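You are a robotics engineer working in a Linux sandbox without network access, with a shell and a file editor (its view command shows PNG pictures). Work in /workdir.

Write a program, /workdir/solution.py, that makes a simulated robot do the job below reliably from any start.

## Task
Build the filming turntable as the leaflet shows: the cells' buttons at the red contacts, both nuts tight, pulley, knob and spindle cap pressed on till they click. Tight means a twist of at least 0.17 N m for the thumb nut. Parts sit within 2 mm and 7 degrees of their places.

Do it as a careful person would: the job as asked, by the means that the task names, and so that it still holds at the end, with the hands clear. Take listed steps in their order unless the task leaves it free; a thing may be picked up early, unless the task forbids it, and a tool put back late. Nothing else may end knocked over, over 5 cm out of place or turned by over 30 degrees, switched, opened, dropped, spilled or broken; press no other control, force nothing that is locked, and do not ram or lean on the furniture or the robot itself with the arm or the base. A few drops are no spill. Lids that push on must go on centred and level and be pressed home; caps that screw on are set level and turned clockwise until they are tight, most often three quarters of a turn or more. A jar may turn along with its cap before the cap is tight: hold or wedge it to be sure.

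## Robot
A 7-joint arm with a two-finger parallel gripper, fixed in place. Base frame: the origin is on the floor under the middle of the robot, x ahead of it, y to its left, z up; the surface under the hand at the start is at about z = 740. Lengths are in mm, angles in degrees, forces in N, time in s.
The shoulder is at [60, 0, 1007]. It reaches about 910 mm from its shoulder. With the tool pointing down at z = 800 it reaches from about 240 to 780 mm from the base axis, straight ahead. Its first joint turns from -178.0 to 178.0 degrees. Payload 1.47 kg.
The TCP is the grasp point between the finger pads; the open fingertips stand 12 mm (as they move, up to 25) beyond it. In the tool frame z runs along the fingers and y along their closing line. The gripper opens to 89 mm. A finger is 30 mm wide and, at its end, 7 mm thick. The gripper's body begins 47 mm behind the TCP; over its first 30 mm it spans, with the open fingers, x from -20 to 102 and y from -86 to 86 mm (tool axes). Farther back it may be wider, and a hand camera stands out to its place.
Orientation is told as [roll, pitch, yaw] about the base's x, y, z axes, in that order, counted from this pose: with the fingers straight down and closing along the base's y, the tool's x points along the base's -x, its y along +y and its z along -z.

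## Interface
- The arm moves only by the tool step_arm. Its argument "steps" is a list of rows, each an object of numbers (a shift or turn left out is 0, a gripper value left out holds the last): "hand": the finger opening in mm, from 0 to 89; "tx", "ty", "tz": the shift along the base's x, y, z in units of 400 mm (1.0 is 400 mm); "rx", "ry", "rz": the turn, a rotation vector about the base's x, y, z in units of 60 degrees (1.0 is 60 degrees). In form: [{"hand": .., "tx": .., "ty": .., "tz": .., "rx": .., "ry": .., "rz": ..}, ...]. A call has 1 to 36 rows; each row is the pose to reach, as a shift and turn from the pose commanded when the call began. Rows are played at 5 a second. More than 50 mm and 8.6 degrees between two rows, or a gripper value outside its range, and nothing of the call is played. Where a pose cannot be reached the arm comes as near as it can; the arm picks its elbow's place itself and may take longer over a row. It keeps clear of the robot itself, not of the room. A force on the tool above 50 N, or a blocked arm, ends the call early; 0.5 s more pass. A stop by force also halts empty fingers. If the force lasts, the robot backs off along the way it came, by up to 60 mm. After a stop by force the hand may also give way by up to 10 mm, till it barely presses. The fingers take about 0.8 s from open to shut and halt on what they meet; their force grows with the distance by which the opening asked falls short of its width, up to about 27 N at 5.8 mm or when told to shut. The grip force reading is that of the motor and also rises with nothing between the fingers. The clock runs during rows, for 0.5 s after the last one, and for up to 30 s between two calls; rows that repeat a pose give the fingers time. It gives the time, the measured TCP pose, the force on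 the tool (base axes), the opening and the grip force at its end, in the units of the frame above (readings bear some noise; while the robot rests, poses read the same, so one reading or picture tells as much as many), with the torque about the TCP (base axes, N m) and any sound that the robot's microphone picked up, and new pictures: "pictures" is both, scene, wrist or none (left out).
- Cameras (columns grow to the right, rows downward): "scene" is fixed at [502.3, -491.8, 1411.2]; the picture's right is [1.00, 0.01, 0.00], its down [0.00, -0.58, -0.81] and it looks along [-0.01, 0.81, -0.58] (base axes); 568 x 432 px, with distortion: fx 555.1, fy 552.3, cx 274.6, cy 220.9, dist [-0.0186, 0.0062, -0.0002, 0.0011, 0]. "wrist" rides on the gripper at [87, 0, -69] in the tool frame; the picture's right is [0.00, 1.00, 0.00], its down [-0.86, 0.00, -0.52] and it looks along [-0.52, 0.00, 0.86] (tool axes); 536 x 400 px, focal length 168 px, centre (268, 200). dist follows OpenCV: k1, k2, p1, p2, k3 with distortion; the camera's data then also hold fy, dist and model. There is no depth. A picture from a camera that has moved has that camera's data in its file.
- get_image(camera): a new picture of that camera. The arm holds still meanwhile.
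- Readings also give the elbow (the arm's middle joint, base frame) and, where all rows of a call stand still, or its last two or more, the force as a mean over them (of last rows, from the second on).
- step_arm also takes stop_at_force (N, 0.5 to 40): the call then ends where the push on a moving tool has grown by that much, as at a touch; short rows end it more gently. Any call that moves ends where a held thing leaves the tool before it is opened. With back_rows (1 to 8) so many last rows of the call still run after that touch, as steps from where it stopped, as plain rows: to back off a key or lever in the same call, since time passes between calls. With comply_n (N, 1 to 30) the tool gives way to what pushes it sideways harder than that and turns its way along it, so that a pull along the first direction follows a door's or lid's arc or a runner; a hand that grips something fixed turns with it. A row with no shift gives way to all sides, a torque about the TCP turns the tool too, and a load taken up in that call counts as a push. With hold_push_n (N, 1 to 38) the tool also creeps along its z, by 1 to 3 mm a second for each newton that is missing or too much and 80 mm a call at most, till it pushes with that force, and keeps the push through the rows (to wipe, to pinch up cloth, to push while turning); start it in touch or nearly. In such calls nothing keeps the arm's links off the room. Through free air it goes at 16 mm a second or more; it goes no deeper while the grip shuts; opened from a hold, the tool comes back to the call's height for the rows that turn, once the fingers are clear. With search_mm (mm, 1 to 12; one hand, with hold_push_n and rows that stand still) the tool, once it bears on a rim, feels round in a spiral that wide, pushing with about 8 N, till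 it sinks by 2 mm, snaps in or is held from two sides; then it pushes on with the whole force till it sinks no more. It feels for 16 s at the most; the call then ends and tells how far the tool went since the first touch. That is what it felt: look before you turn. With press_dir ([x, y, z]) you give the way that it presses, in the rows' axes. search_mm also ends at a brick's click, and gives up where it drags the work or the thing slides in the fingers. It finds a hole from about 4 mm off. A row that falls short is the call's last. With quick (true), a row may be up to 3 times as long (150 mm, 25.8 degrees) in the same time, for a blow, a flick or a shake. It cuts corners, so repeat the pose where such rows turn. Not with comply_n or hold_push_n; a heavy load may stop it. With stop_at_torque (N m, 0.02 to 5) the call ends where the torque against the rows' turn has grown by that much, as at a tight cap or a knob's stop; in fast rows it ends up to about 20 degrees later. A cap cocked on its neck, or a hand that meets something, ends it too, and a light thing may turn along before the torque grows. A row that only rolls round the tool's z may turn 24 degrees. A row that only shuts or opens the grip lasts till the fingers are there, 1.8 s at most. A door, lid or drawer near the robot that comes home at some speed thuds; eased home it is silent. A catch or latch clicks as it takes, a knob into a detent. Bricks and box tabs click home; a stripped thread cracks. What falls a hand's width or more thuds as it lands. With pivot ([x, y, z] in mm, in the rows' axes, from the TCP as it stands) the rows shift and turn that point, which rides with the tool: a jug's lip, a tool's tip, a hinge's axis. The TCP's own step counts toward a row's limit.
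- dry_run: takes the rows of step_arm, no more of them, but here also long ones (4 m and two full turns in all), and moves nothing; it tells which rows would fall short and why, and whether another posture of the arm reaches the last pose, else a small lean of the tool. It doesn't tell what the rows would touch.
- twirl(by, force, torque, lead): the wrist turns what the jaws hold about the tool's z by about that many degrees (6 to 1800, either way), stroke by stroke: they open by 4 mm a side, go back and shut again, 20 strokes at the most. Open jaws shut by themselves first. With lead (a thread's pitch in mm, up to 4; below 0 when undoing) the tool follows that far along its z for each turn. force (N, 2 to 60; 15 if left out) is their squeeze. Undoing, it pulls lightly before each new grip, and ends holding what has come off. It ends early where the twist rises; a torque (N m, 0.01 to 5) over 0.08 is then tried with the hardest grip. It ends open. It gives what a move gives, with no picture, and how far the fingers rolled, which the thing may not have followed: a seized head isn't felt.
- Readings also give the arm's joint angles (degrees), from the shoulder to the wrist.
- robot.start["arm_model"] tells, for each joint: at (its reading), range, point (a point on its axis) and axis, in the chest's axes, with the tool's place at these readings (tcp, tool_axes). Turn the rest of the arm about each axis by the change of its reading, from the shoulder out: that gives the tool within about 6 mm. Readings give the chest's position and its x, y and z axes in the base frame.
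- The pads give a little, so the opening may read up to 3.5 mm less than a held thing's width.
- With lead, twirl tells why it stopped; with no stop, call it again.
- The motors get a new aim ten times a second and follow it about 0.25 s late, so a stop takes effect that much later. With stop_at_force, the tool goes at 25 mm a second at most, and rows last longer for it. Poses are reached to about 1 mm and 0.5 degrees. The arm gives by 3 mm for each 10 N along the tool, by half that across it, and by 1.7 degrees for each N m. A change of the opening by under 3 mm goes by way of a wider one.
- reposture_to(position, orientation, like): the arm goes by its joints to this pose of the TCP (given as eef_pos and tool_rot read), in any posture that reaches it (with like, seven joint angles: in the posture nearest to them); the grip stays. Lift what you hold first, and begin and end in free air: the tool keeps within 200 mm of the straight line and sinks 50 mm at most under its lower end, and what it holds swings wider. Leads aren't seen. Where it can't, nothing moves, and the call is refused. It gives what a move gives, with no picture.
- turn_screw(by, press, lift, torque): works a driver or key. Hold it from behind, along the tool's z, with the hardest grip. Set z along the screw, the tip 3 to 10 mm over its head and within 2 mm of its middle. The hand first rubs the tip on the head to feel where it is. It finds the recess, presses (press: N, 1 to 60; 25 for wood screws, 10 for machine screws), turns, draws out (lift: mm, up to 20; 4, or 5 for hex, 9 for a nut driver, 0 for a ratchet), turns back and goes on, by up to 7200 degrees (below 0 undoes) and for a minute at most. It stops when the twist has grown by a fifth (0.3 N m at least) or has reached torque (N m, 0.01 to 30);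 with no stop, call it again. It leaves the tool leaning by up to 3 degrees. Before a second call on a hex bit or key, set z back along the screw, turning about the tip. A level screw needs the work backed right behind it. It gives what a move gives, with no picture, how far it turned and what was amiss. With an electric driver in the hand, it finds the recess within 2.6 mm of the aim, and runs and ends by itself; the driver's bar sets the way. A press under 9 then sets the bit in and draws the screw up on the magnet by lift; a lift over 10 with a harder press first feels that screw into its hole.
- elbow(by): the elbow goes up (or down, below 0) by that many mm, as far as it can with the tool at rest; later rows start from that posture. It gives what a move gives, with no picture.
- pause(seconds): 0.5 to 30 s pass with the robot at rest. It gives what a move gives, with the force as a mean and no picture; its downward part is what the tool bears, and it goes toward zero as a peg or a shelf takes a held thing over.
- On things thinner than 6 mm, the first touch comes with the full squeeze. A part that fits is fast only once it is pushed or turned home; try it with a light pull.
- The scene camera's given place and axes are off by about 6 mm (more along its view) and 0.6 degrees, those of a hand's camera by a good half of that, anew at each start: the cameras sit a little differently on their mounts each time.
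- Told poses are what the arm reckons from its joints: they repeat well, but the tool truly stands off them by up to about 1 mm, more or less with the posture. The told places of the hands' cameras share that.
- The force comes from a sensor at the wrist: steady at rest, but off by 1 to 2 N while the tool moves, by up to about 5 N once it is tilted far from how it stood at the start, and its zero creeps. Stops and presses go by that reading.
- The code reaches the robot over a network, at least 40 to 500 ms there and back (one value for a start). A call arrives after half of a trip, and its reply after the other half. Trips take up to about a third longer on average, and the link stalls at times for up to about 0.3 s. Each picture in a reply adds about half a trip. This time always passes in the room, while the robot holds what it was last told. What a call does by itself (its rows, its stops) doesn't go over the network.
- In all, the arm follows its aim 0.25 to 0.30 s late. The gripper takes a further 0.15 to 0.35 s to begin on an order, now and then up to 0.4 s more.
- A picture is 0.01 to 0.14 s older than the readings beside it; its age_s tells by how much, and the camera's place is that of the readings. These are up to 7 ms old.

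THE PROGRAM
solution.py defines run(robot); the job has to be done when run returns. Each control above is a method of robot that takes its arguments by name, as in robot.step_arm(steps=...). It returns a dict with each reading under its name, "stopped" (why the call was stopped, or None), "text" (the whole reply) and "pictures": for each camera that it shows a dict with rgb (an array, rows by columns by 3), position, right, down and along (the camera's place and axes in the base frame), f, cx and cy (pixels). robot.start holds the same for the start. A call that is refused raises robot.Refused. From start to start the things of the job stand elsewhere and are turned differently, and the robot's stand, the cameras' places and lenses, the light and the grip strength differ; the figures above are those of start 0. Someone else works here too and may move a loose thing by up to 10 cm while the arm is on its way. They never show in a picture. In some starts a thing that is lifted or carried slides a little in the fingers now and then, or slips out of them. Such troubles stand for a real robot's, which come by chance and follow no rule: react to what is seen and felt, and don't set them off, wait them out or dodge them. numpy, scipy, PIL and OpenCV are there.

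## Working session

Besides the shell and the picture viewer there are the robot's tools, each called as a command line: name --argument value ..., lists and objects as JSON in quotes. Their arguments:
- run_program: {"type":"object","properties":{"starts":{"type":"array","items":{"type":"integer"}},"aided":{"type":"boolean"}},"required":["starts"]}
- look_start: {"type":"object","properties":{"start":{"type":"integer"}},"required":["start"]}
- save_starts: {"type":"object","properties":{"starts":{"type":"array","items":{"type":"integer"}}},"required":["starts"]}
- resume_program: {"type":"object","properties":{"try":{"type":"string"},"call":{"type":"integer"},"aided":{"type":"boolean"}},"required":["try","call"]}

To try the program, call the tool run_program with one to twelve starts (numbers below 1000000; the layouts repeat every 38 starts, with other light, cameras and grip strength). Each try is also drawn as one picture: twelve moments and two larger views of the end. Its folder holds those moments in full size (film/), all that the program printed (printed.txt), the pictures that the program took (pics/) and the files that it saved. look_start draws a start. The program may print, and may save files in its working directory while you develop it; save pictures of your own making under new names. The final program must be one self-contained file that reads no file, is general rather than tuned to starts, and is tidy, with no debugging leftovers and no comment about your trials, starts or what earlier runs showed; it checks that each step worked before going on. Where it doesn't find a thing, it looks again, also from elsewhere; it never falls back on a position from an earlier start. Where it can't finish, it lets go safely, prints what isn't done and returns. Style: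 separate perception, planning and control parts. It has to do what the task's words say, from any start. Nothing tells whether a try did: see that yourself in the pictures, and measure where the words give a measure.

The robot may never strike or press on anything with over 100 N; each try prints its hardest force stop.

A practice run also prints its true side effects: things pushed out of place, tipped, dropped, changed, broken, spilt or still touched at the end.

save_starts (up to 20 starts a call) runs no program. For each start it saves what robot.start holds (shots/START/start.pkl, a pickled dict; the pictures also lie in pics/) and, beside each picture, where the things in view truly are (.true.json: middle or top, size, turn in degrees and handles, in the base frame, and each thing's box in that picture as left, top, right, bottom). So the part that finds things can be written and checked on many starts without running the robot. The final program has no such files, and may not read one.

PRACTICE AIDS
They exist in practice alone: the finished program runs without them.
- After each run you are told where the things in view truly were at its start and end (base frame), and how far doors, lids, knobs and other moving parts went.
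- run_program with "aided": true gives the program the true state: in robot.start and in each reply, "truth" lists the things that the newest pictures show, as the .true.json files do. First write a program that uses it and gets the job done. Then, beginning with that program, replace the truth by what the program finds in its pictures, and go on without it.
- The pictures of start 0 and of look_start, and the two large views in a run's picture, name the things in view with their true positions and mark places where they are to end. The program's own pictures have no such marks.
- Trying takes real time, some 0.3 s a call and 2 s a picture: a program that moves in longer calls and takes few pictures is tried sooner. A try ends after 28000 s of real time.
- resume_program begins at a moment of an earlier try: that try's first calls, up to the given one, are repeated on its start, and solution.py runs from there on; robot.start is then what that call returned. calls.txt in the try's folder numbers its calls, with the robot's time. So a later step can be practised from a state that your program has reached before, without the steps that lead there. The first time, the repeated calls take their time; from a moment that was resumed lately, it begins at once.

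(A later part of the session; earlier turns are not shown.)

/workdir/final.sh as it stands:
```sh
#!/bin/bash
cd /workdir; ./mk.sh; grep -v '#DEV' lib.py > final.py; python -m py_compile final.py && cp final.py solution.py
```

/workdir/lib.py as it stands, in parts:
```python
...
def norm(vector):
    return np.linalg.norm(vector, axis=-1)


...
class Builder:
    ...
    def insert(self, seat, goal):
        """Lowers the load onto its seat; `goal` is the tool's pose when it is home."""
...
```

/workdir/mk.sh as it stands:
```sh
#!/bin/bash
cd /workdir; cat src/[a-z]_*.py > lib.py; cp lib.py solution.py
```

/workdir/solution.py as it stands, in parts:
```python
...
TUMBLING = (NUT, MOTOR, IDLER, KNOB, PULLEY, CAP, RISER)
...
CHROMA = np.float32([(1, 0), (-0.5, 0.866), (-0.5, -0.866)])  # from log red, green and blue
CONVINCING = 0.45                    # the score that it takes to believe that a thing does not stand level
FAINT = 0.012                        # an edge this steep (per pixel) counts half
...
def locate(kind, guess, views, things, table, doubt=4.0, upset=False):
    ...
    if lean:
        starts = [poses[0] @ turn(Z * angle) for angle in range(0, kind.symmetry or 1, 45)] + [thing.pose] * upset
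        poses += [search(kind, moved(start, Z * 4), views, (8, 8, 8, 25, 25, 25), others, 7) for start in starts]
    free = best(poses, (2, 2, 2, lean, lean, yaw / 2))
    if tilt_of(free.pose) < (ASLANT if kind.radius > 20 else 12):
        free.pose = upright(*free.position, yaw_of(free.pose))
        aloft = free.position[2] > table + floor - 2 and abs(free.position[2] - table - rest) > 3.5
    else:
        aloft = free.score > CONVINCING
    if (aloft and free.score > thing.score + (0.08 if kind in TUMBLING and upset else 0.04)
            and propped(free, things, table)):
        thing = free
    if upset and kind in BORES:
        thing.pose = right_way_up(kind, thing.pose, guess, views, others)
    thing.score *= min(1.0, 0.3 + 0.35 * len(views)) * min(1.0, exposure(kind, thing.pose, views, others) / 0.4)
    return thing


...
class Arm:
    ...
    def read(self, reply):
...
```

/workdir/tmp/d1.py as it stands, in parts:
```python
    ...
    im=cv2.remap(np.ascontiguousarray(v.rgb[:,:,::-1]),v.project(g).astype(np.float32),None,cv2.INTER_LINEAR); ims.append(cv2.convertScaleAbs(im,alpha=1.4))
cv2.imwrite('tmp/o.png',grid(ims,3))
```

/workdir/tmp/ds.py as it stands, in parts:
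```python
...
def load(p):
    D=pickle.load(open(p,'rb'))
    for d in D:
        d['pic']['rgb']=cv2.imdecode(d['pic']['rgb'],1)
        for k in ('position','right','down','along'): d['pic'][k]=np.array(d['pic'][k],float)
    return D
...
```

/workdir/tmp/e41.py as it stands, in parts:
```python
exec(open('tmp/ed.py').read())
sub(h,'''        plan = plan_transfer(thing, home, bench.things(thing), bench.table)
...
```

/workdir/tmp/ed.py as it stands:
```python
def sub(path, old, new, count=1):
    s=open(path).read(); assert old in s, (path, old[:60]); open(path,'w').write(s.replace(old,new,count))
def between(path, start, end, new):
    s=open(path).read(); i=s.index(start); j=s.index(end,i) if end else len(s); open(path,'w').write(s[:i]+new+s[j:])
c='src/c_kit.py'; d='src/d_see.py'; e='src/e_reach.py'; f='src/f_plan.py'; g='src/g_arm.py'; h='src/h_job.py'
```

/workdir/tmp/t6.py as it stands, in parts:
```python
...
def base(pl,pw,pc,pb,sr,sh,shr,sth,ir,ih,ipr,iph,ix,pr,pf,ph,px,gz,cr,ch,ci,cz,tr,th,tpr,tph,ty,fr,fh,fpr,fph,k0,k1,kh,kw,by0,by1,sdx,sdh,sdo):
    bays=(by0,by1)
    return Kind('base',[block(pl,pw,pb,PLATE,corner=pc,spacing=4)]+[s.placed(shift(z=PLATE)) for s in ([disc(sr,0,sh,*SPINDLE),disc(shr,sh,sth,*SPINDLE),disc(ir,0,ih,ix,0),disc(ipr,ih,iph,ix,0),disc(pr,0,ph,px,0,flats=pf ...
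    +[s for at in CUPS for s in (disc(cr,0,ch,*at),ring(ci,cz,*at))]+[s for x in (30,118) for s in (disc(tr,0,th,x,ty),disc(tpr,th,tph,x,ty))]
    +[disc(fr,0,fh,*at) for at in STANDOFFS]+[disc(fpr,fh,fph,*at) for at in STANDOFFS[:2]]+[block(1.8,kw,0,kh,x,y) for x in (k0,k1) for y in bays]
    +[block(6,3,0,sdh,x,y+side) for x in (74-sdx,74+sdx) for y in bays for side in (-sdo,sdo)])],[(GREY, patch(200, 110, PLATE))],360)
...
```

```bash
cd /workdir && cat > tmp/e42.py <<'E'
exec(open('tmp/ed.py').read())
sub(d,"        aloft = free.score > CONVINCING\n","        aloft = kind not in TUMBLING or free.score > CONVINCING\n")
sub(d,"# the score that it takes to believe that a thing does not stand level","# the score that it takes to believe that a squat part has fallen over")
E
python tmp/e42.py && ./final.sh && grep -n "^def locate" -A45 solution.py && awk 'length>120' solution.py | wc -l; grep -n "log(\|DEV\|pickle\|truth" solution.py; cp solution.py tmp/final_v2.py; python -c "
import random; r=random.Random(2412); s=[r.randrange(1000,1000000) for _ in range(12)]; print(s,[x%38 for x in s])"
```

```text
786:def locate(kind, guess, views, things, table, doubt=4.0, upset=False):
787-    """The best pose of a kind near a guess: at rest on what is under it, or else higher up.
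788-
789-    The board may also lie aslant, and so may a thing that is upset; a squat one even on its side or its head."""
790-    others = solids_of(things, guess, kind.radius + 40)
791-    yaw = min(10.0, np.degrees(2 * doubt / kind.radius)) if kind.symmetry else 0.0
792-    lean = 6.0 * (kind is BOARD or upset and kind not in (CELL, BALL))
793-    count = int(np.clip(6 * doubt ** 2, 100, 600))
794-    floor = floor_under(guess, things)
795-    rest = min((floor, max(floor, kind.rests[0])), key=lambda height: abs(table + height - guess[2, 3]))
796-    place = np.append(apply(guess, Z * kind.height / 2)[:2], table + rest)
797-
798-    def best(poses, spread):
799-        pose = max(poses, key=lambda each: assess(kind, each, views, others).score)
800-        return assess(kind, fit(kind, pose, views, spread, others), views, others)
801-
802-    poses = [search(kind, upright(*place, yaw_of(guess)), views, (doubt, doubt, 0, 0, 0, yaw), others, 4, count)]
803-    thing = best(poses, (2, 2, 0, 0, 0, yaw / 2))
804-    poses = [search(kind, laid(kind, way, place), views, (8, 8, 0, 0, 0, 15), others, 5, 200)
805-             for way in tumbles(kind) * upset]
806-    if poses:
807-        fallen = best(poses, (2, 2, 0, 0, 0, 5))
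808-        thing = fallen if fallen.score > max(thing.score + 0.03, CONVINCING) else thing
809-    poses = [search(kind, guess, views, (doubt, doubt, 4, 0, 0, yaw), others, 4, count)]
810-    if lean:
811-        starts = [poses[0] @ turn(Z * angle) for angle in range(0, kind.symmetry or 1, 45)] + [thing.pose] * upset
812-        poses += [search(kind, moved(start, Z * 4), views, (8, 8, 8, 25, 25, 25), others, 7) for start in starts]
813-    free = best(poses, (2, 2, 2, lean, lean, yaw / 2))
814-    if tilt_of(free.pose) < (ASLANT if kind.radius > 20 else 12):
815-        free.pose = upright(*free.position, yaw_of(free.pose))
816-        aloft = free.position[2] > table + floor - 2 and abs(free.position[2] - table - rest) > 3.5
817-    else:
818-        aloft = kind not in TUMBLING or free.score > CONVINCING
819-    if (aloft and free.score > thing.score + (0.08 if kind in TUMBLING and upset else 0.04)
820-            and propped(free, things, table)):
821-        thing = free
822-    if upset and kind in BORES:
823-        thing.pose = right_way_up(kind, thing.pose, guess, views, others)
824-    thing.score *= min(1.0, 0.3 + 0.35 * len(views)) * min(1.0, exposure(kind, thing.pose, views, others) / 0.4)
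825-    return thing
826-
827-
828-def discover(chart, kind, count, things, refuted=(), upset=False, lenience=1.0, extra_rests=()):
829-    """Up to count things of a kind that the chart shows and that are neither known nor refuted."""
830-    leaflets = [inverse(thing.pose) for thing in things if thing.kind is LEAFLET]
831-    tried = []
0
489:    logs = np.log(cv2.GaussianBlur(np.asarray(rgb, np.float32), (0, 0), 0.6) + 20)
492:    brightness, chroma = logs.mean(-1), np.minimum(logs - white, np.log(255 + 20) - white.max()) @ CHROMA
[358571, 495473, 17632, 692772, 236667, 763840, 403288, 993325, 489169, 336963, 876892, 670085] [3, 29, 0, 32, 3, 2, 32, 5, 33, 17, 4, 31]
```

run_program --starts '[358571,495473,17632,692772,236667,763840,403288,993325,489169,336963,876892,670085]' --aided false

```text
start 358571: the program ran to its end; ended at 1507 s after 502 calls; force stops 0; side effects: none; picture: runs/037_start358571/film.png
truly, at the start (base frame, mm): turntable base middle [435.0, 529.0, 773.0], turned -45.0 degrees; small motor middle [231.0, 564.0, 752.0], turned -71.0 degrees; idler wheel middle [101.0, 757.0, 747.0], turned 66.0 degrees; thrust bearing middle [328.0, 360.0, 744.0], turned 129.0 degrees; drive wheel middle [154.0, 612.0, 748.0], turned -98.0 degrees; steel ball middle [233.0, 436.0, 748.0], turned 92.0 degrees; steel ball middle [303.0, 494.0, 748.0], turned -47.0 degrees; steel ball middle [723.0, 375.0, 748.0], turned -81.0 degrees; steel ball middle [576.0, 177.0, 748.0], turned -103.0 degrees; cell cover middle [632.0, 391.0, 759.0], turned -45.0 degrees; control board middle [390.0, 334.0, 751.0], turned -144.0 degrees; turntable platter middle [231.0, 726.0, 747.0], turned -41.0 degrees; walnut riser middle [59.0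, 680.0, 757.0], turned -45.0 degrees; drive pulley middle [316.0, 449.0, 746.0], turned 74.0 degrees; teal cell middle [525.0, 344.0, 757.0], turned -45.0 degrees; teal cell middle [585.0, 285.0, 757.0], turned -45.0 degrees
truly, at the end (base frame, mm): turntable base middle [434.0, 527.0, 773.0], turned -45.0 degrees; small motor middle [441.0, 520.0, 762.0], turned -47.0 degrees; steel ball middle [397.0, 620.0, 776.0], turned -62.0 degrees; cell cover middle [511.0, 498.0, 777.0], turned 135.0 degrees; control board middle [464.0, 444.0, 769.0], turned -45.0 degrees; turntable platter middle [397.0, 565.0, 791.0], turned -56.0 degrees; walnut riser middle [335.0, 805.0, 767.0], turned 41.0 degrees; drive pulley middle [441.0, 520.0, 773.0], turned 151.0 degrees; teal cell middle [501.0, 489.0, 763.0], turned -45.0 degrees; thumb nut middle [480.0, 530.0, 785.0], turned 85.0 degrees; thumb nut middle [542.0, 468.0, 785.0], turned -89.0 degrees; speed knob middle [464.0, 444.0, 779.0], turned 17.0 degrees; spindle cap middle [397.0, 565.0, 806.0], turned -37.0 degrees; turntable leaflet middle [561.0, 685.0, 873.0], turned -48.0 degrees
Trying again: the arm was stopped in row 8: the held thing left the tool; the commanded pose is now the measured one
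Trying again: the arm was stopped in row 24: the held thing left the tool; the commanded pose is now the measured one
Trying again: the riser cannot be taken where it lies
Trying again: the riser cannot be taken where it lies
Trying again: the riser cannot be taken where it lies
Trying again: the riser cannot be taken where it lies
Trying again: the riser cannot be taken where it lies
Stopped, as the attempts are used up. Not fitted: riser

start 495473: the program ran to its end; ended at 1279 s after 406 calls; force stops 0; side effects: none; picture: runs/037_start495473/film.png
truly, at the start (base frame, mm): turntable base middle [512.0, 447.0, 773.0], turned 123.0 degrees; small motor middle [582.0, 119.0, 752.0], turned 114.0 degrees; idler wheel middle [339.0, 580.0, 747.0], turned -32.0 degrees; thrust bearing middle [356.0, 385.0, 744.0], turned 58.0 degrees; drive wheel middle [246.0, 464.0, 748.0], turned 88.0 degrees; steel ball middle [309.0, 433.0, 748.0], turned 108.0 degrees; steel ball middle [721.0, 87.0, 748.0], turned -43.0 degrees; steel ball middle [559.0, 165.0, 748.0], turned -99.0 degrees; steel ball middle [794.0, 323.0, 748.0], turned 145.0 degrees; cell cover middle [711.0, 293.0, 759.0], turned -45.0 degrees; control board middle [464.0, 234.0, 757.0], turned 40.0 degrees; turntable platter middle [372.0, 713.0, 747.0], turned -142.0 degrees; walnut riser middle [246.0, 621.0, 757.0], turned -123.0 degrees; drive pulley middle [430.0, 336.0, 746.0], turned -77.0 degrees; teal cell middle [605.0, 246.0, 757.0], turned -45.0 degrees; teal cell middle [664.0, 187.0, 757.0], turned -45.0 degrees
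truly, at the end (base frame, mm): turntable base middle [511.0, 447.0, 773.0], turned 123.0 degrees; cell cover middle [441.0, 489.0, 777.0], turned 123.0 degrees; control board middle [499.0, 535.0, 769.0], turned 123.0 degrees; turntable platter middle [541.0, 402.0, 791.0], turned -169.0 degrees; walnut riser middle [541.0, 402.0, 806.0], turned -165.0 degrees; drive pulley middle [506.0, 455.0, 773.0], turned -16.0 degrees; teal cell middle [430.0, 482.0, 763.0], turned 123.0 degrees; thumb nut middle [466.0, 453.0, 785.0], turned -134.0 degrees; thumb nut middle [418.0, 527.0, 785.0], turned 46.0 degrees; speed knob middle [499.0, 535.0, 779.0], turned 18.0 degrees; parts rest middle [663.0, 245.0, 748.0], turned -45.0 degrees; turntable leaflet middle [674.0, 582.0, 873.0], turned -45.0 degrees
Trying again: the pulley is no longer where it was
All parts of the turntable are fitted.

start 17632: the program ran to its end; ended at 1244 s after 392 calls; force stops 0; side effects: none; picture: runs/037_start17632/film.png
truly, at the start (base frame, mm): turntable base middle [541.0, 367.0, 773.0], turned -56.0 degrees; small motor middle [559.0, 100.0, 752.0], turned -29.0 degrees; idler wheel middle [401.0, 309.0, 747.0], turned -34.0 degrees; thrust bearing middle [233.0, 445.0, 744.0], turned -123.0 degrees; drive wheel middle [354.0, 466.0, 748.0], turned -34.0 degrees; steel ball middle [726.0, 363.0, 748.0], turned 30.0 degrees; steel ball middle [634.0, 52.0, 748.0], turned -95.0 degrees; steel ball middle [799.0, 129.0, 748.0], turned 152.0 degrees; steel ball middle [656.0, 90.0, 748.0], turned 13.0 degrees; cell cover middle [773.0, 249.0, 759.0], turned -45.0 degrees; control board middle [866.0, 241.0, 755.0], turned -25.0 degrees; turntable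 platter middle [371.0, 711.0, 747.0], turned -131.0 degrees; walnut riser middle [295.0, 540.0, 757.0], turned 164.0 degrees; drive pulley middle [487.0, 252.0, 746.0], turned -96.0 degrees; teal cell middle [667.0, 203.0, 757.0], turned -45.0 degrees; teal cell middle [726.0, 143.0, 757.0], turned -45.0 degrees
truly, at the end (base frame, mm): turntable base middle [540.0, 366.0, 773.0], turned -56.0 degrees; small motor middle [545.0, 358.0, 762.0], turned 124.0 degrees; cell cover middle [611.0, 325.0, 777.0], turned -56.0 degrees; control board middle [553.0, 279.0, 769.0], turned -55.0 degrees; turntable platter middle [510.0, 411.0, 791.0], turned -142.0 degrees; walnut riser middle [509.0, 412.0, 806.0], turned 153.0 degrees; drive pulley middle [545.0, 358.0, 773.0], turned -2.0 degrees; thumb nut middle [586.0, 361.0, 785.0], turned -19.0 degrees; thumb nut middle [635.0, 288.0, 785.0], turned -24.0 degrees; speed knob middle [553.0, 279.0, 779.0], turned 29.0 degrees; turntable leaflet middle [710.0, 547.0, 873.0], turned -45.0 degrees; parts rest middle [725.0, 201.0, 748.0], turned -45.0 degrees
All parts of the turntable are fitted.

start 692772: the program ran to its end; ended at 1417 s after 433 calls; force stops 0; side effects: none; picture: runs/037_start692772/film.png
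truly, at the start (base frame, mm): turntable base middle [525.0, 525.0, 773.0], turned -44.0 degrees; small motor middle [182.0, 558.0, 752.0], turned 41.0 degrees; idler wheel middle [399.0, 307.0, 747.0], turned -148.0 degrees; thrust bearing middle [354.0, 534.0, 744.0], turned 70.0 degrees; drive wheel middle [255.0, 482.0, 748.0], turned 58.0 degrees; steel ball middle [448.0, 240.0, 748.0], turned -74.0 degrees; steel ball middle [356.0, 357.0, 748.0], turned 133.0 degrees; steel ball middle [498.0, 321.0, 748.0], turned 8.0 degrees; steel ball middle [523.0, 352.0, 748.0], turned -83.0 degrees; cell cover middle [729.0, 362.0, 759.0], turned -34.0 degrees; control board middle [612.0, 140.0, 751.0], turned -17.0 degrees; turntable platter middle [316.0, 715.0, 747.0], turned 45.0 degrees; walnut riser middle [200.0, 669.0, 757.0], turned -46.0 degrees; drive pulley middle [427.0, 458.0, 746.0], turned -55.0 degrees; teal cell middle [633.0, 295.0, 757.0], turned -34.0 degrees; teal cell middle [703.0, 249.0, 757.0], turned -34.0 degrees
truly, at the end (base frame, mm): turntable base middle [524.0, 525.0, 773.0], turned -44.0 degrees; cell cover middle [602.0, 498.0, 777.0], turned -44.0 degrees; control board middle [555.0, 443.0, 769.0], turned -44.0 degrees; turntable platter middle [485.0, 562.0, 791.0], turned 16.0 degrees; walnut riser middle [485.0, 562.0, 806.0], turned -75.0 degrees; teal cell middle [592.0, 489.0, 763.0], turned -44.0 degrees; thumb nut middle [633.0, 469.0, 785.0], turned -19.0 degrees; thumb nut middle [570.0, 530.0, 785.0], turned -130.0 degrees; speed knob middle [555.0, 443.0, 779.0], turned 101.0 degrees; turntable leaflet middle [671.0, 671.0, 873.0], turned -45.0 degrees; parts rest middle [691.0, 305.0, 748.0], turned -34.0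 degrees
All parts of the turntable are fitted.

start 236667: the program ran to its end; ended at 1200 s after 422 calls; force stops 0; side effects: none; picture: runs/037_start236667/film.png
truly, at the start (base frame, mm): turntable base middle [435.0, 529.0, 773.0], turned -45.0 degrees; small motor middle [231.0, 564.0, 752.0], turned -71.0 degrees; idler wheel middle [101.0, 757.0, 747.0], turned 66.0 degrees; thrust bearing middle [328.0, 360.0, 744.0], turned 129.0 degrees; drive wheel middle [154.0, 612.0, 748.0], turned -98.0 degrees; steel ball middle [233.0, 436.0, 748.0], turned 92.0 degrees; steel ball middle [303.0, 494.0, 748.0], turned -47.0 degrees; steel ball middle [723.0, 375.0, 748.0], turned -81.0 degrees; steel ball middle [576.0, 177.0, 748.0], turned -103.0 degrees; cell cover middle [632.0, 391.0, 759.0], turned -45.0 degrees; control board middle [390.0, 334.0, 751.0], turned -144.0 degrees; turntable platter middle [231.0, 726.0, 747.0], turned -41.0 degrees; walnut riser middle [59.0, 680.0, 757.0], turned -45.0 degrees; drive pulley middle [316.0, 449.0, 746.0], turned 74.0 degrees; teal cell middle [525.0, 344.0, 757.0], turned -45.0 degrees; teal cell middle [585.0, 285.0, 757.0], turned -45.0 degrees
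truly, at the end (base frame, mm): turntable base middle [434.0, 528.0, 773.0], turned -46.0 degrees; small motor middle [442.0, 521.0, 762.0], turned -46.0 degrees; cell cover middle [511.0, 500.0, 777.0], turned 135.0 degrees; control board middle [463.0, 445.0, 769.0], turned -45.0 degrees; turntable platter middle [397.0, 566.0, 791.0], turned -57.0 degrees; walnut riser middle [397.0, 567.0, 806.0], turned -70.0 degrees; drive pulley middle [442.0, 521.0, 773.0], turned 149.0 degrees; teal cell middle [501.0, 490.0, 763.0], turned -45.0 degrees; thumb nut middle [480.0, 531.0, 785.0], turned 87.0 degrees; thumb nut middle [542.0, 469.0, 785.0], turned 93.0 degrees; speed knob middle [463.0, 445.0, 779.0], turned 16.0 degrees; turntable leaflet middle [561.0, 685.0, 873.0], turned -48.0 degrees; parts rest middle [584.0, 343.0, 748.0], turned -45.0 degrees
All parts of the turntable are fitted.

start 763840: the program ran to its end; ended at 1230 s after 411 calls; force stops 0; side effects: none; picture: runs/037_start763840/film.png
truly, at the start (base frame, mm): turntable base middle [446.0, 468.0, 773.0], turned -46.0 degrees; small motor middle [307.0, 310.0, 752.0], turned -5.0 degrees; idler wheel middle [271.0, 537.0, 747.0], turned 75.0 degrees; thrust bearing middle [321.0, 437.0, 744.0], turned -126.0 degrees; drive wheel middle [169.0, 543.0, 748.0], turned 84.0 degrees; steel ball middle [521.0, 556.0, 748.0], turned 55.0 degrees; steel ball middle [674.0, 167.0, 748.0], turned -50.0 degrees; steel ball middle [479.0, 230.0, 748.0], turned 157.0 degrees; steel ball middle [455.0, 184.0, 748.0], turned 119.0 degrees; cell cover middle [667.0, 356.0, 759.0], turned -45.0 degrees; control board middle [438.0, 295.0, 751.0], turned 86.0 degrees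; turntable platter middle [264.0, 722.0, 747.0], turned -42.0 degrees; walnut riser middle [90.0, 628.0, 757.0], turned -62.0 degrees; drive pulley middle [329.0, 386.0, 746.0], turned -113.0 degrees; teal cell middle [561.0, 309.0, 757.0], turned -45.0 degrees; teal cell middle [620.0, 249.0, 757.0], turned -45.0 degrees
truly, at the end (base frame, mm): turntable base middle [446.0, 468.0, 773.0], turned -46.0 degrees; small motor middle [452.0, 461.0, 762.0], turned 134.0 degrees; cell cover middle [522.0, 439.0, 777.0], turned -47.0 degrees; control board middle [474.0, 384.0, 769.0], turned -46.0 degrees; turntable platter middle [408.0, 506.0, 791.0], turned -58.0 degrees; walnut riser middle [408.0, 505.0, 806.0], turned -93.0 degrees; drive pulley middle [452.0, 461.0, 773.0], turned -38.0 degrees; teal cell middle [511.0, 428.0, 763.0], turned -46.0 degrees; thumb nut middle [491.0, 470.0, 785.0], turned 10.0 degrees; thumb nut middle [552.0, 406.0, 785.0], turned -44.0 degrees; speed knob middle [474.0, 384.0, 779.0], turned 172.0 degrees; turntable leaflet middle [604.0, 653.0, 873.0], turned -45.0 degrees; parts rest middle [619.0, 307.0, 748.0], turned -45.0 degrees
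All parts of the turntable are fitted.

start 403288: the program ran to its end; ended at 1511 s after 480 calls; force stops 0; side effects: none; picture: runs/037_start403288/film.png
truly, at the start (base frame, mm): turntable base middle [525.0, 525.0, 773.0], turned -44.0 degrees; small motor middle [182.0, 558.0, 752.0], turned 41.0 degrees; idler wheel middle [399.0, 307.0, 747.0], turned -148.0 degrees; thrust bearing middle [354.0, 534.0, 744.0], turned 70.0 degrees; drive wheel middle [255.0, 482.0, 748.0], turned 58.0 degrees; steel ball middle [448.0, 240.0, 748.0], turned -74.0 degrees; steel ball middle [356.0, 357.0, 748.0], turned 133.0 degrees; steel ball middle [498.0, 321.0, 748.0], turned 8.0 degrees; steel ball middle [523.0, 352.0, 748.0], turned -83.0 degrees; cell cover middle [729.0, 362.0, 759.0], turned -34.0 degrees; control board middle [612.0, 140.0, 751.0], turned -17.0 degrees; turntable platter middle [316.0, 715.0, 747.0], turned 45.0 degrees; walnut riser middle [200.0, 669.0, 757.0], turned -46.0 degrees; drive pulley middle [427.0, 458.0, 746.0], turned -55.0 degrees; teal cell middle [633.0, 295.0, 757.0], turned -34.0 degrees; teal cell middle [703.0, 249.0, 757.0], turned -34.0 degrees
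truly, at the end (base frame, mm): turntable base middle [524.0, 525.0, 773.0], turned -44.0 degrees; cell cover middle [601.0, 498.0, 777.0], turned -44.0 degrees; control board middle [556.0, 443.0, 769.0], turned -44.0 degrees; turntable platter middle [487.0, 563.0, 791.0], turned 17.0 degrees; walnut riser middle [486.0, 562.0, 806.0], turned -75.0 degrees; teal cell middle [592.0, 488.0, 763.0], turned -44.0 degrees; thumb nut middle [633.0, 469.0, 785.0], turned -20.0 degrees; thumb nut middle [570.0, 530.0, 785.0], turned -141.0 degrees; speed knob middle [556.0, 443.0, 779.0], turned 100.0 degrees; turntable leaflet middle [671.0, 671.0, 873.0], turned -45.0 degrees; parts rest middle [691.0, 305.0, 748.0], turned -34.0 degrees
All parts of the turntable are fitted.

start 993325: the program ran to its end; ended at 1174 s after 408 calls; force stops 0; side effects: none; picture: runs/037_start993325/film.png
truly, at the start (base frame, mm): turntable base middle [473.0, 559.0, 773.0], turned -52.0 degrees; small motor middle [327.0, 406.0, 752.0], turned -9.0 degrees; idler wheel middle [171.0, 568.0, 747.0], turned 9.0 degrees; thrust bearing middle [439.0, 405.0, 744.0], turned -13.0 degrees; drive wheel middle [162.0, 671.0, 748.0], turned -5.0 degrees; steel ball middle [602.0, 214.0, 748.0], turned 146.0 degrees; steel ball middle [424.0, 333.0, 748.0], turned 22.0 degrees; steel ball middle [556.0, 258.0, 748.0], turned -91.0 degrees; steel ball middle [574.0, 143.0, 748.0], turned -70.0 degrees; cell cover middle [702.0, 411.0, 759.0], turned -44.0 degrees; control board middle [756.0, 283.0, 751.0], turned -132.0 degrees; turntable platter middle [292.0, 734.0, 747.0], turned -53.0 degrees; walnut riser middle [268.0, 556.0, 757.0], turned 132.0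 degrees; drive pulley middle [318.0, 505.0, 746.0], turned 81.0 degrees; teal cell middle [596.0, 363.0, 757.0], turned -44.0 degrees; teal cell middle [656.0, 304.0, 757.0], turned -44.0 degrees
truly, at the end (base frame, mm): turntable base middle [473.0, 559.0, 773.0], turned -52.0 degrees; small motor middle [479.0, 551.0, 762.0], turned 128.0 degrees; cell cover middle [546.0, 521.0, 777.0], turned 128.0 degrees; control board middle [493.0, 472.0, 769.0], turned -52.0 degrees; turntable platter middle [441.0, 600.0, 791.0], turned -76.0 degrees; walnut riser middle [442.0, 600.0, 806.0], turned 109.0 degrees; drive pulley middle [479.0, 551.0, 773.0], turned 149.0 degrees; teal cell middle [534.0, 513.0, 763.0], turned -52.0 degrees; thumb nut middle [519.0, 556.0, 785.0], turned -37.0 degrees; thumb nut middle [573.0, 487.0, 785.0], turned 46.0 degrees; speed knob middle [493.0, 472.0, 779.0], turned 46.0 degrees; turntable leaflet middle [630.0, 702.0, 873.0], turned -43.0 degrees; parts rest middle [654.0, 362.0, 748.0], turned -44.0 degrees
All parts of the turntable are fitted.

start 489169: the program ran to its end; ended at 1373 s after 422 calls; force stops 0; side effects: none; picture: runs/037_start489169/film.png
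truly, at the start (base frame, mm): turntable base middle [488.0, 412.0, 773.0], turned -53.0 degrees; small motor middle [264.0, 340.0, 752.0], turned 130.0 degrees; idler wheel middle [185.0, 587.0, 747.0], turned 126.0 degrees; thrust bearing middle [419.0, 262.0, 744.0], turned -137.0 degrees; drive wheel middle [245.0, 422.0, 748.0], turned 80.0 degrees; steel ball middle [409.0, 271.0, 757.0], turned 74.0 degrees; steel ball middle [452.0, 142.0, 748.0], turned 33.0 degrees; steel ball middle [563.0, 92.0, 748.0], turned -51.0 degrees; steel ball middle [376.0, 172.0, 748.0], turned 72.0 degrees; cell cover middle [718.0, 230.0, 759.0], turned -44.0 degrees; control board middle [759.0, 292.0, 751.0], turned 61.0 degrees; turntable platter middle [321.0, 669.0, 747.0], turned 148.0 degrees; walnut riser middle [128.0, 479.0, 757.0], turned -31.0 degrees; drive pulley middle [421.0, 318.0, 746.0], turned -89.0 degrees; teal cell middle [612.0, 181.0, 757.0], turned -44.0 degrees; teal cell middle [673.0, 123.0, 757.0], turned -44.0 degrees
truly, at the end (base frame, mm): turntable base middle [488.0, 411.0, 773.0], turned -53.0 degrees; small motor middle [494.0, 403.0, 762.0], turned 127.0 degrees; cell cover middle [561.0, 373.0, 777.0], turned -53.0 degrees; control board middle [506.0, 324.0, 769.0], turned -53.0 degrees; turntable platter middle [457.0, 454.0, 791.0], turned 126.0 degrees; walnut riser middle [457.0, 453.0, 806.0], turned -53.0 degrees; drive pulley middle [494.0, 403.0, 773.0], turned -7.0 degrees; teal cell middle [549.0, 364.0, 764.0], turned -53.0 degrees; thumb nut middle [587.0, 338.0, 785.0], turned 6.0 degrees; thumb nut middle [534.0, 408.0, 785.0], turned -77.0 degrees; speed knob middle [506.0, 324.0, 779.0], turned -77.0 degrees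; turntable leaflet middle [639.0, 547.0, 873.0], turned -45.0 degrees; parts rest middle [671.0, 181.0, 748.0], turned -44.0 degrees
All parts of the turntable are fitted.

start 336963: the program ran to its end; ended at 1151 s after 392 calls; force stops 0; side effects: none; picture: runs/037_start336963/film.png
truly, at the start (base frame, mm): turntable base middle [444.0, 387.0, 773.0], turned -47.0 degrees; small motor middle [442.0, 146.0, 752.0], turned -119.0 degrees; idler wheel middle [218.0, 642.0, 747.0], turned 164.0 degrees; thrust bearing middle [427.0, 207.0, 744.0], turned 27.0 degrees; drive wheel middle [162.0, 389.0, 748.0], turned -77.0 degrees; steel ball middle [714.0, -43.0, 748.0], turned -53.0 degrees; steel ball middle [399.0, 214.0, 748.0], turned 151.0 degrees; steel ball middle [668.0, 67.0, 748.0], turned -49.0 degrees; steel ball middle [624.0, 318.0, 748.0], turned 180.0 degrees; cell cover middle [657.0, 225.0, 759.0], turned -43.0 degrees; control board middle [726.0, 274.0, 751.0], turned 32.0 degrees; turntable platter middle [294.0, 556.0, 747.0], turned -43.0 degrees; walnut riser middle [125.0, 507.0, 757.0], turned 156.0 degrees; drive pulley middle [299.0, 343.0, 746.0], turned -164.0 degrees; teal cell middle [552.0, 175.0, 757.0], turned -43.0 degrees; teal cell middle [613.0, 117.0, 757.0], turned -43.0 degrees
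truly, at the end (base frame, mm): turntable base middle [443.0, 386.0, 773.0], turned -48.0 degrees; small motor middle [449.0, 379.0, 762.0], turned -48.0 degrees; cell cover middle [519.0, 354.0, 777.0], turned -48.0 degrees; control board middle [469.0, 301.0, 769.0], turned -48.0 degrees; turntable platter middle [407.0, 425.0, 791.0], turned -47.0 degrees; walnut riser middle [407.0, 425.0, 806.0], turned 123.0 degrees; drive pulley middle [449.0, 379.0, 773.0], turned -92.0 degrees; teal cell middle [508.0, 345.0, 763.0], turned -48.0 degrees; thumb nut middle [548.0, 322.0, 785.0], turned -107.0 degrees; thumb nut middle [489.0, 387.0, 785.0], turned 12.0 degrees; speed knob middle [469.0, 301.0, 779.0], turned -75.0 degrees; turntable leaflet middle [604.0, 512.0, 873.0], turned -45.0 degrees; parts rest middle [611.0, 175.0, 748.0], turned -43.0 degrees
All parts of the turntable are fitted.

start 876892: the program ran to its end; ended at 1125 s after 398 calls; force stops 0; side effects: none; picture: runs/037_start876892/film.png
truly, at the start (base frame, mm): turntable base middle [533.0, 356.0, 773.0], turned -41.0 degrees; small motor middle [613.0, 30.0, 752.0], turned -72.0 degrees; idler wheel middle [226.0, 594.0, 747.0], turned -70.0 degrees; thrust bearing middle [368.0, 212.0, 744.0], turned 142.0 degrees; drive wheel middle [304.0, 380.0, 748.0], turned -152.0 degrees; steel ball middle [456.0, 266.0, 748.0], turned 104.0 degrees; steel ball middle [534.0, 91.0, 748.0], turned -66.0 degrees; steel ball middle [701.0, 6.0, 748.0], turned -41.0 degrees; steel ball middle [548.0, 22.0, 748.0], turned -107.0 degrees; cell cover middle [738.0, 214.0, 759.0], turned -45.0 degrees; control board middle [784.0, 256.0, 755.0], turned 35.0 degrees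; turntable platter middle [354.0, 539.0, 747.0], turned -35.0 degrees; walnut riser middle [187.0, 431.0, 757.0], turned -6.0 degrees; drive pulley middle [372.0, 290.0, 746.0], turned -173.0 degrees; teal cell middle [631.0, 167.0, 757.0], turned -45.0 degrees; teal cell middle [691.0, 108.0, 757.0], turned -45.0 degrees
truly, at the end (base frame, mm): turntable base middle [533.0, 356.0, 773.0], turned -41.0 degrees; cell cover middle [612.0, 333.0, 777.0], turned -41.0 degrees; control board middle [568.0, 274.0, 769.0], turned -41.0 degrees; turntable platter middle [493.0, 390.0, 791.0], turned -47.0 degrees; walnut riser middle [494.0, 389.0, 806.0], turned -32.0 degrees; teal cell middle [602.0, 322.0, 763.0], turned -41.0 degrees; thumb nut middle [645.0, 304.0, 785.0], turned -20.0 degrees; thumb nut middle [578.0, 362.0, 785.0], turned 8.0 degrees; speed knob middle [568.0, 274.0, 779.0], turned -62.0 degrees; turntable leaflet middle [675.0, 516.0, 873.0], turned -45.0 degrees; parts rest middle [689.0, 166.0, 748.0], turned -45.0 degrees
Trying again: the thumb nut is no longer where it was
All parts of the turntable are fitted.

start 670085: the program ran to its end; ended at 1173 s after 397 calls; force stops 0; side effects: none; picture: runs/037_start670085/film.png
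truly, at the start (base frame, mm): turntable base middle [525.0, 379.0, 773.0], turned -45.0 degrees; small motor middle [205.0, 403.0, 752.0], turned 97.0 degrees; idler wheel middle [238.0, 346.0, 747.0], turned 52.0 degrees; thrust bearing middle [401.0, 229.0, 744.0], turned -163.0 degrees; drive wheel middle [317.0, 280.0, 748.0], turned -38.0 degrees; steel ball middle [545.0, 147.0, 748.0], turned -164.0 degrees; steel ball middle [473.0, 220.0, 748.0], turned 38.0 degrees; steel ball middle [519.0, 59.0, 748.0], turned 68.0 degrees; steel ball middle [790.0, 100.0, 748.0], turned 173.0 degrees; cell cover middle [730.0, 237.0, 759.0], turned -41.0 degrees; control board middle [598.0, 38.0, 751.0], turned -61.0 degrees; turntable platter middle [356.0, 542.0, 747.0], turned -37.0 degrees; walnut riser middle [167.0, 474.0, 757.0], turned -18.0 degrees; drive pulley middle [435.0, 262.0, 746.0], turned -101.0 degrees; teal cell middle [628.0, 183.0, 757.0], turned -41.0 degrees; teal cell middle [691.0, 128.0, 757.0], turned -41.0 degrees
truly, at the end (base frame, mm): turntable base middle [524.0, 378.0, 773.0], turned -45.0 degrees; small motor middle [531.0, 371.0, 762.0], turned -44.0 degrees; cell cover middle [601.0, 350.0, 777.0], turned -45.0 degrees; control board middle [554.0, 295.0, 769.0], turned -45.0 degrees; turntable platter middle [487.0, 416.0, 791.0], turned -52.0 degrees; walnut riser middle [487.0, 416.0, 806.0], turned -48.0 degrees; drive pulley middle [531.0, 371.0, 773.0], turned -176.0 degrees; teal cell middle [591.0, 340.0, 763.0], turned -45.0 degrees; thumb nut middle [632.0, 320.0, 785.0], turned -102.0 degrees; thumb nut middle [570.0, 382.0, 785.0], turned 98.0 degrees; speed knob middle [554.0, 295.0, 779.0], turned 88.0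 degrees; turntable leaflet middle [664.0, 522.0, 873.0], turned -45.0 degrees; parts rest middle [686.0, 186.0, 748.0], turned -41.0 degrees
All parts of the turntable are fitted.
```

```bash
cd /workdir && cat > tmp/chk37.py <<'E'
import numpy as np
# end truth as reported: base(x,y,yaw), then parts (x,y,z,yaw)
D={
495473:((511,447,123),dict(cover=(441,489,777,123),board=(499,535,769,123),platter=(541,402,791),riser=(541,402,806),pulley=(506,455,773),cell=(430,482,763,123),nut=(466,453,785),nut2=(418,527,785),knob=(499,535,779))),
17632:((540,366,-56),dict(motor=(545,358,762,124),cover=(611,325,777,-56),board=(553,279,769,-55),platter=(510,411,791),riser=(509,412,806),pulley=(545,358,773),nut=(586,361,785),nut2=(635,288,785),knob=(553,279,779))),
692772:((524,525,-44),dict(cover=(602,498,777,-44),board=(555,443,769,-44),platter=(485,562,791),riser=(485,562,806),cell=(592,489,763,-44),nut=(633,469,785),nut2=(570,530,785),knob=(555,443,779))),
236667:((434,528,-46),dict(motor=(442,521,762,-46),cover=(511,500,777,135),board=(463,445,769,-45),platter=(397,566,791),riser=(397,567,806),pulley=(442,521,773),cell=(501,490,763,-45),nut=(480,531,785),nut2=(542,469,785),knob=(463,445,779))),
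763840:((446,468,-46),dict(motor=(452,461,762,134),cover=(522,439,777,-47),board=(474,384,769,-46),platter=(408,506,791),riser=(408,505,806),pulley=(452,461,773),cell=(511,428,763,-46),nut=(491,470,785),nut2=(552,406,785),knob=(474,384,779))),
403288:((524,525,-44),dict(cover=(601,498,777,-44),board=(556,443,769,-44),platter=(487,563,791),riser=(486,562,806),cell=(592,488,763,-44),nut=(633,469,785),nut2=(570,530,785),knob=(556,443,779))),
993325:((473,559,-52),dict(motor=(479,551,762,128),cover=(546,521,777,128),board=(493,472,769,-52),platter=(441,600,791),riser=(442,600,806),pulley=(479,551,773),cell=(534,513,763,-52),nut=(519,556,785),nut2=(573,487,785),knob=(493,472,779))),
489169:((488,411,-53),dict(motor=(494,403,762,127),cover=(561,373,777,-53),board=(506,324,769,-53),platter=(457,454,791),riser=(457,453,806),pulley=(494,403,773),cell=(549,364,764,-53),nut=(587,338,785),nut2=(534,408,785),knob=(506,324,779))),
336963:((443,386,-48),dict(motor=(449,379,762,-48),cover=(519,354,777,-48),board=(469,301,769,-48),platter=(407,425,791),riser=(407,425,806),pulley=(449,379,773),cell=(508,345,763,-48),nut=(548,322,785),nut2=(489,387,785),knob=(469,301,779))),
876892:((533,356,-41),dict(cover=(612,333,777,-41),board=(568,274,769,-41),platter=(493,390,791),riser=(494,389,806),cell=(602,322,763,-41),nut=(645,304,785),nut2=(578,362,785),knob=(568,274,779))),
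670085:((524,378,-45),dict(motor=(531,371,762,-44),cover=(601,350,777,-45),board=(554,295,769,-45),platter=(487,416,791),riser=(487,416,806),pulley=(531,371,773),cell=(591,340,763,-45),nut=(632,320,785),nut2=(570,382,785),knob=(554,295,779)))}
N=dict(motor=[(9.65,0)],pulley=[(9.65,0)],cover=[(74,34.7)],board=[(80,-38)],knob=[(80,-38)],platter=[(-53,0)],riser=[(-53,0)],cell=[(74,20.1),(74,49.4)],nut=[(30,34.7),(118,34.7)]); N['nut2']=N['nut']
for s,((x,y,a),P) in D.items():
    c,n=np.cos(np.radians(a)),np.sin(np.radians(a)); out=[]
    for k,p in P.items():
        d=np.array([p[0]-x,p[1]-y]); l=np.array([c*d[0]+n*d[1],-n*d[0]+c*d[1]])
        e=min(np.hypot(*(l-q)) for q in N[k]); t=''
        if len(p)>3: per=180 if k in('motor','cover') else 360; t='/%d°'%abs((p[3]-a+per/2)%per-per/2)
        out.append(f'{k} {e:.1f}{t}')
    print(s,', '.join(out))
E
python tmp/chk37.py
cat > tmp/sheet37.py <<'E'
import glob,json,cv2,numpy as np,sys
sys.path.insert(0,'.')
exec(open('tmp/chk37.py').read().split('N=dict')[0])
ims=[]
for s,((x,y,a),P) in D.items():
    F=sorted(glob.glob(f'runs/037_start{s}/pics/*_wrist.png'),key=lambda p:(len(p),p))
    # the pair of looks at the last ball's cup is the 23rd and 22nd picture from the end or so: take the last one showing blue near the spindle
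    sp=np.array([x-53*np.cos(np.radians(a)),y-53*np.sin(np.radians(a)),775.]); best=None
    for f in F[-45:]:
        j=json.load(open(f[:-3]+'json')); d=sp-j['position']; z=d@j['along']
        if z<60: continue
        u,v=j['cx']+j['f']*(d@j['right'])/z,j['cy']+j['f']*(d@j['down'])/z
        if not(110<u<426 and 70<v<215 and np.linalg.norm(d)<190): continue
        im=cv2.imread(f); r=int(j['f']*24/z); p=im[int(v)-r:int(v)+r,int(u)-r:int(u)+r].astype(float)
        if np.mean(p[...,0]>1.7*p[...,2]+10)>0.3: best=(im,u,v,z,j['f'])
    im,u,v,z,f=best; h=f*95/z; M=np.float32([[160/h,0,160-u*160/h],[0,160/h,160-v*160/h]])
    o=cv2.warpAffine(im,M,(320,320),flags=cv2.INTER_CUBIC); cv2.putText(o,str(s),(5,18),0,.6,(0,255,255),1); ims.append(o)
ims.append(ims[0]*0)
cv2.imwrite('tmp/o.png',np.vstack([np.hstack(ims[i:i+4]) for i in range(0,12,4)]))
ends=[]
for s in D:
    im=cv2.imread(f'runs/037_start{s}/film.png')[600:,:640]; im=cv2.resize(im[:,55:585],(420,317),interpolation=cv2.INTER_AREA); ends.append(im)
E
python tmp/sheet37.py
```

```text
495473 cover 1.3/0°, board 0.4/0°, platter 1.3, riser 1.3, pulley 0.3, cell 0.8/0°, nut 0.5, nut2 0.4, knob 0.4
17632 motor 0.4/0°, cover 1.3/0°, board 0.6/1°, platter 1.1, riser 2.5, pulley 0.4, nut 0.7, nut2 0.5, knob 0.6
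692772 cover 0.9/0°, board 0.9/0°, platter 0.9, riser 0.9, cell 1.2/0°, nut 1.0, nut2 0.9, knob 0.9
236667 motor 1.3/0°, cover 1.3/1°, board 1.2/1°, platter 0.2, riser 0.9, pulley 1.3, cell 1.7/1°, nut 0.5, nut2 2.1, knob 1.2
763840 motor 0.7/0°, cover 0.4/1°, board 0.2/0°, platter 1.2, riser 1.6, pulley 0.7, cell 1.1/0°, nut 1.0, nut2 1.5, knob 0.2
403288 cover 0.6/0°, board 1.2/0°, platter 1.6, riser 0.2, cell 0.8/0°, nut 1.0, nut2 0.9, knob 1.2
993325 motor 0.4/0°, cover 1.1/0°, board 0.9/0°, platter 1.0, riser 1.8, pulley 0.4, cell 0.4/0°, nut 0.7, nut2 0.4, knob 0.9
489169 motor 0.4/0°, cover 0.8/0°, board 0.3/0°, platter 1.1, riser 1.0, pulley 0.4, cell 0.4/0°, nut 0.4, nut2 0.2, knob 0.3
336963 motor 0.5/0°, cover 0.7/0°, board 0.7/0°, platter 0.7, riser 0.7, pulley 0.5, cell 0.8/0°, nut 0.5, nut2 0.2, knob 0.7
876892 cover 0.7/0°, board 0.9/0°, platter 0.8, riser 2.0, cell 0.6/0°, nut 0.8, nut2 0.6, knob 0.9
670085 motor 0.2/1°, cover 0.3/0°, board 0.5/0°, platter 0.7, riser 0.7, pulley 0.2, cell 0.5/0°, nut 0.9, nut2 0.7, knob 0.5
```

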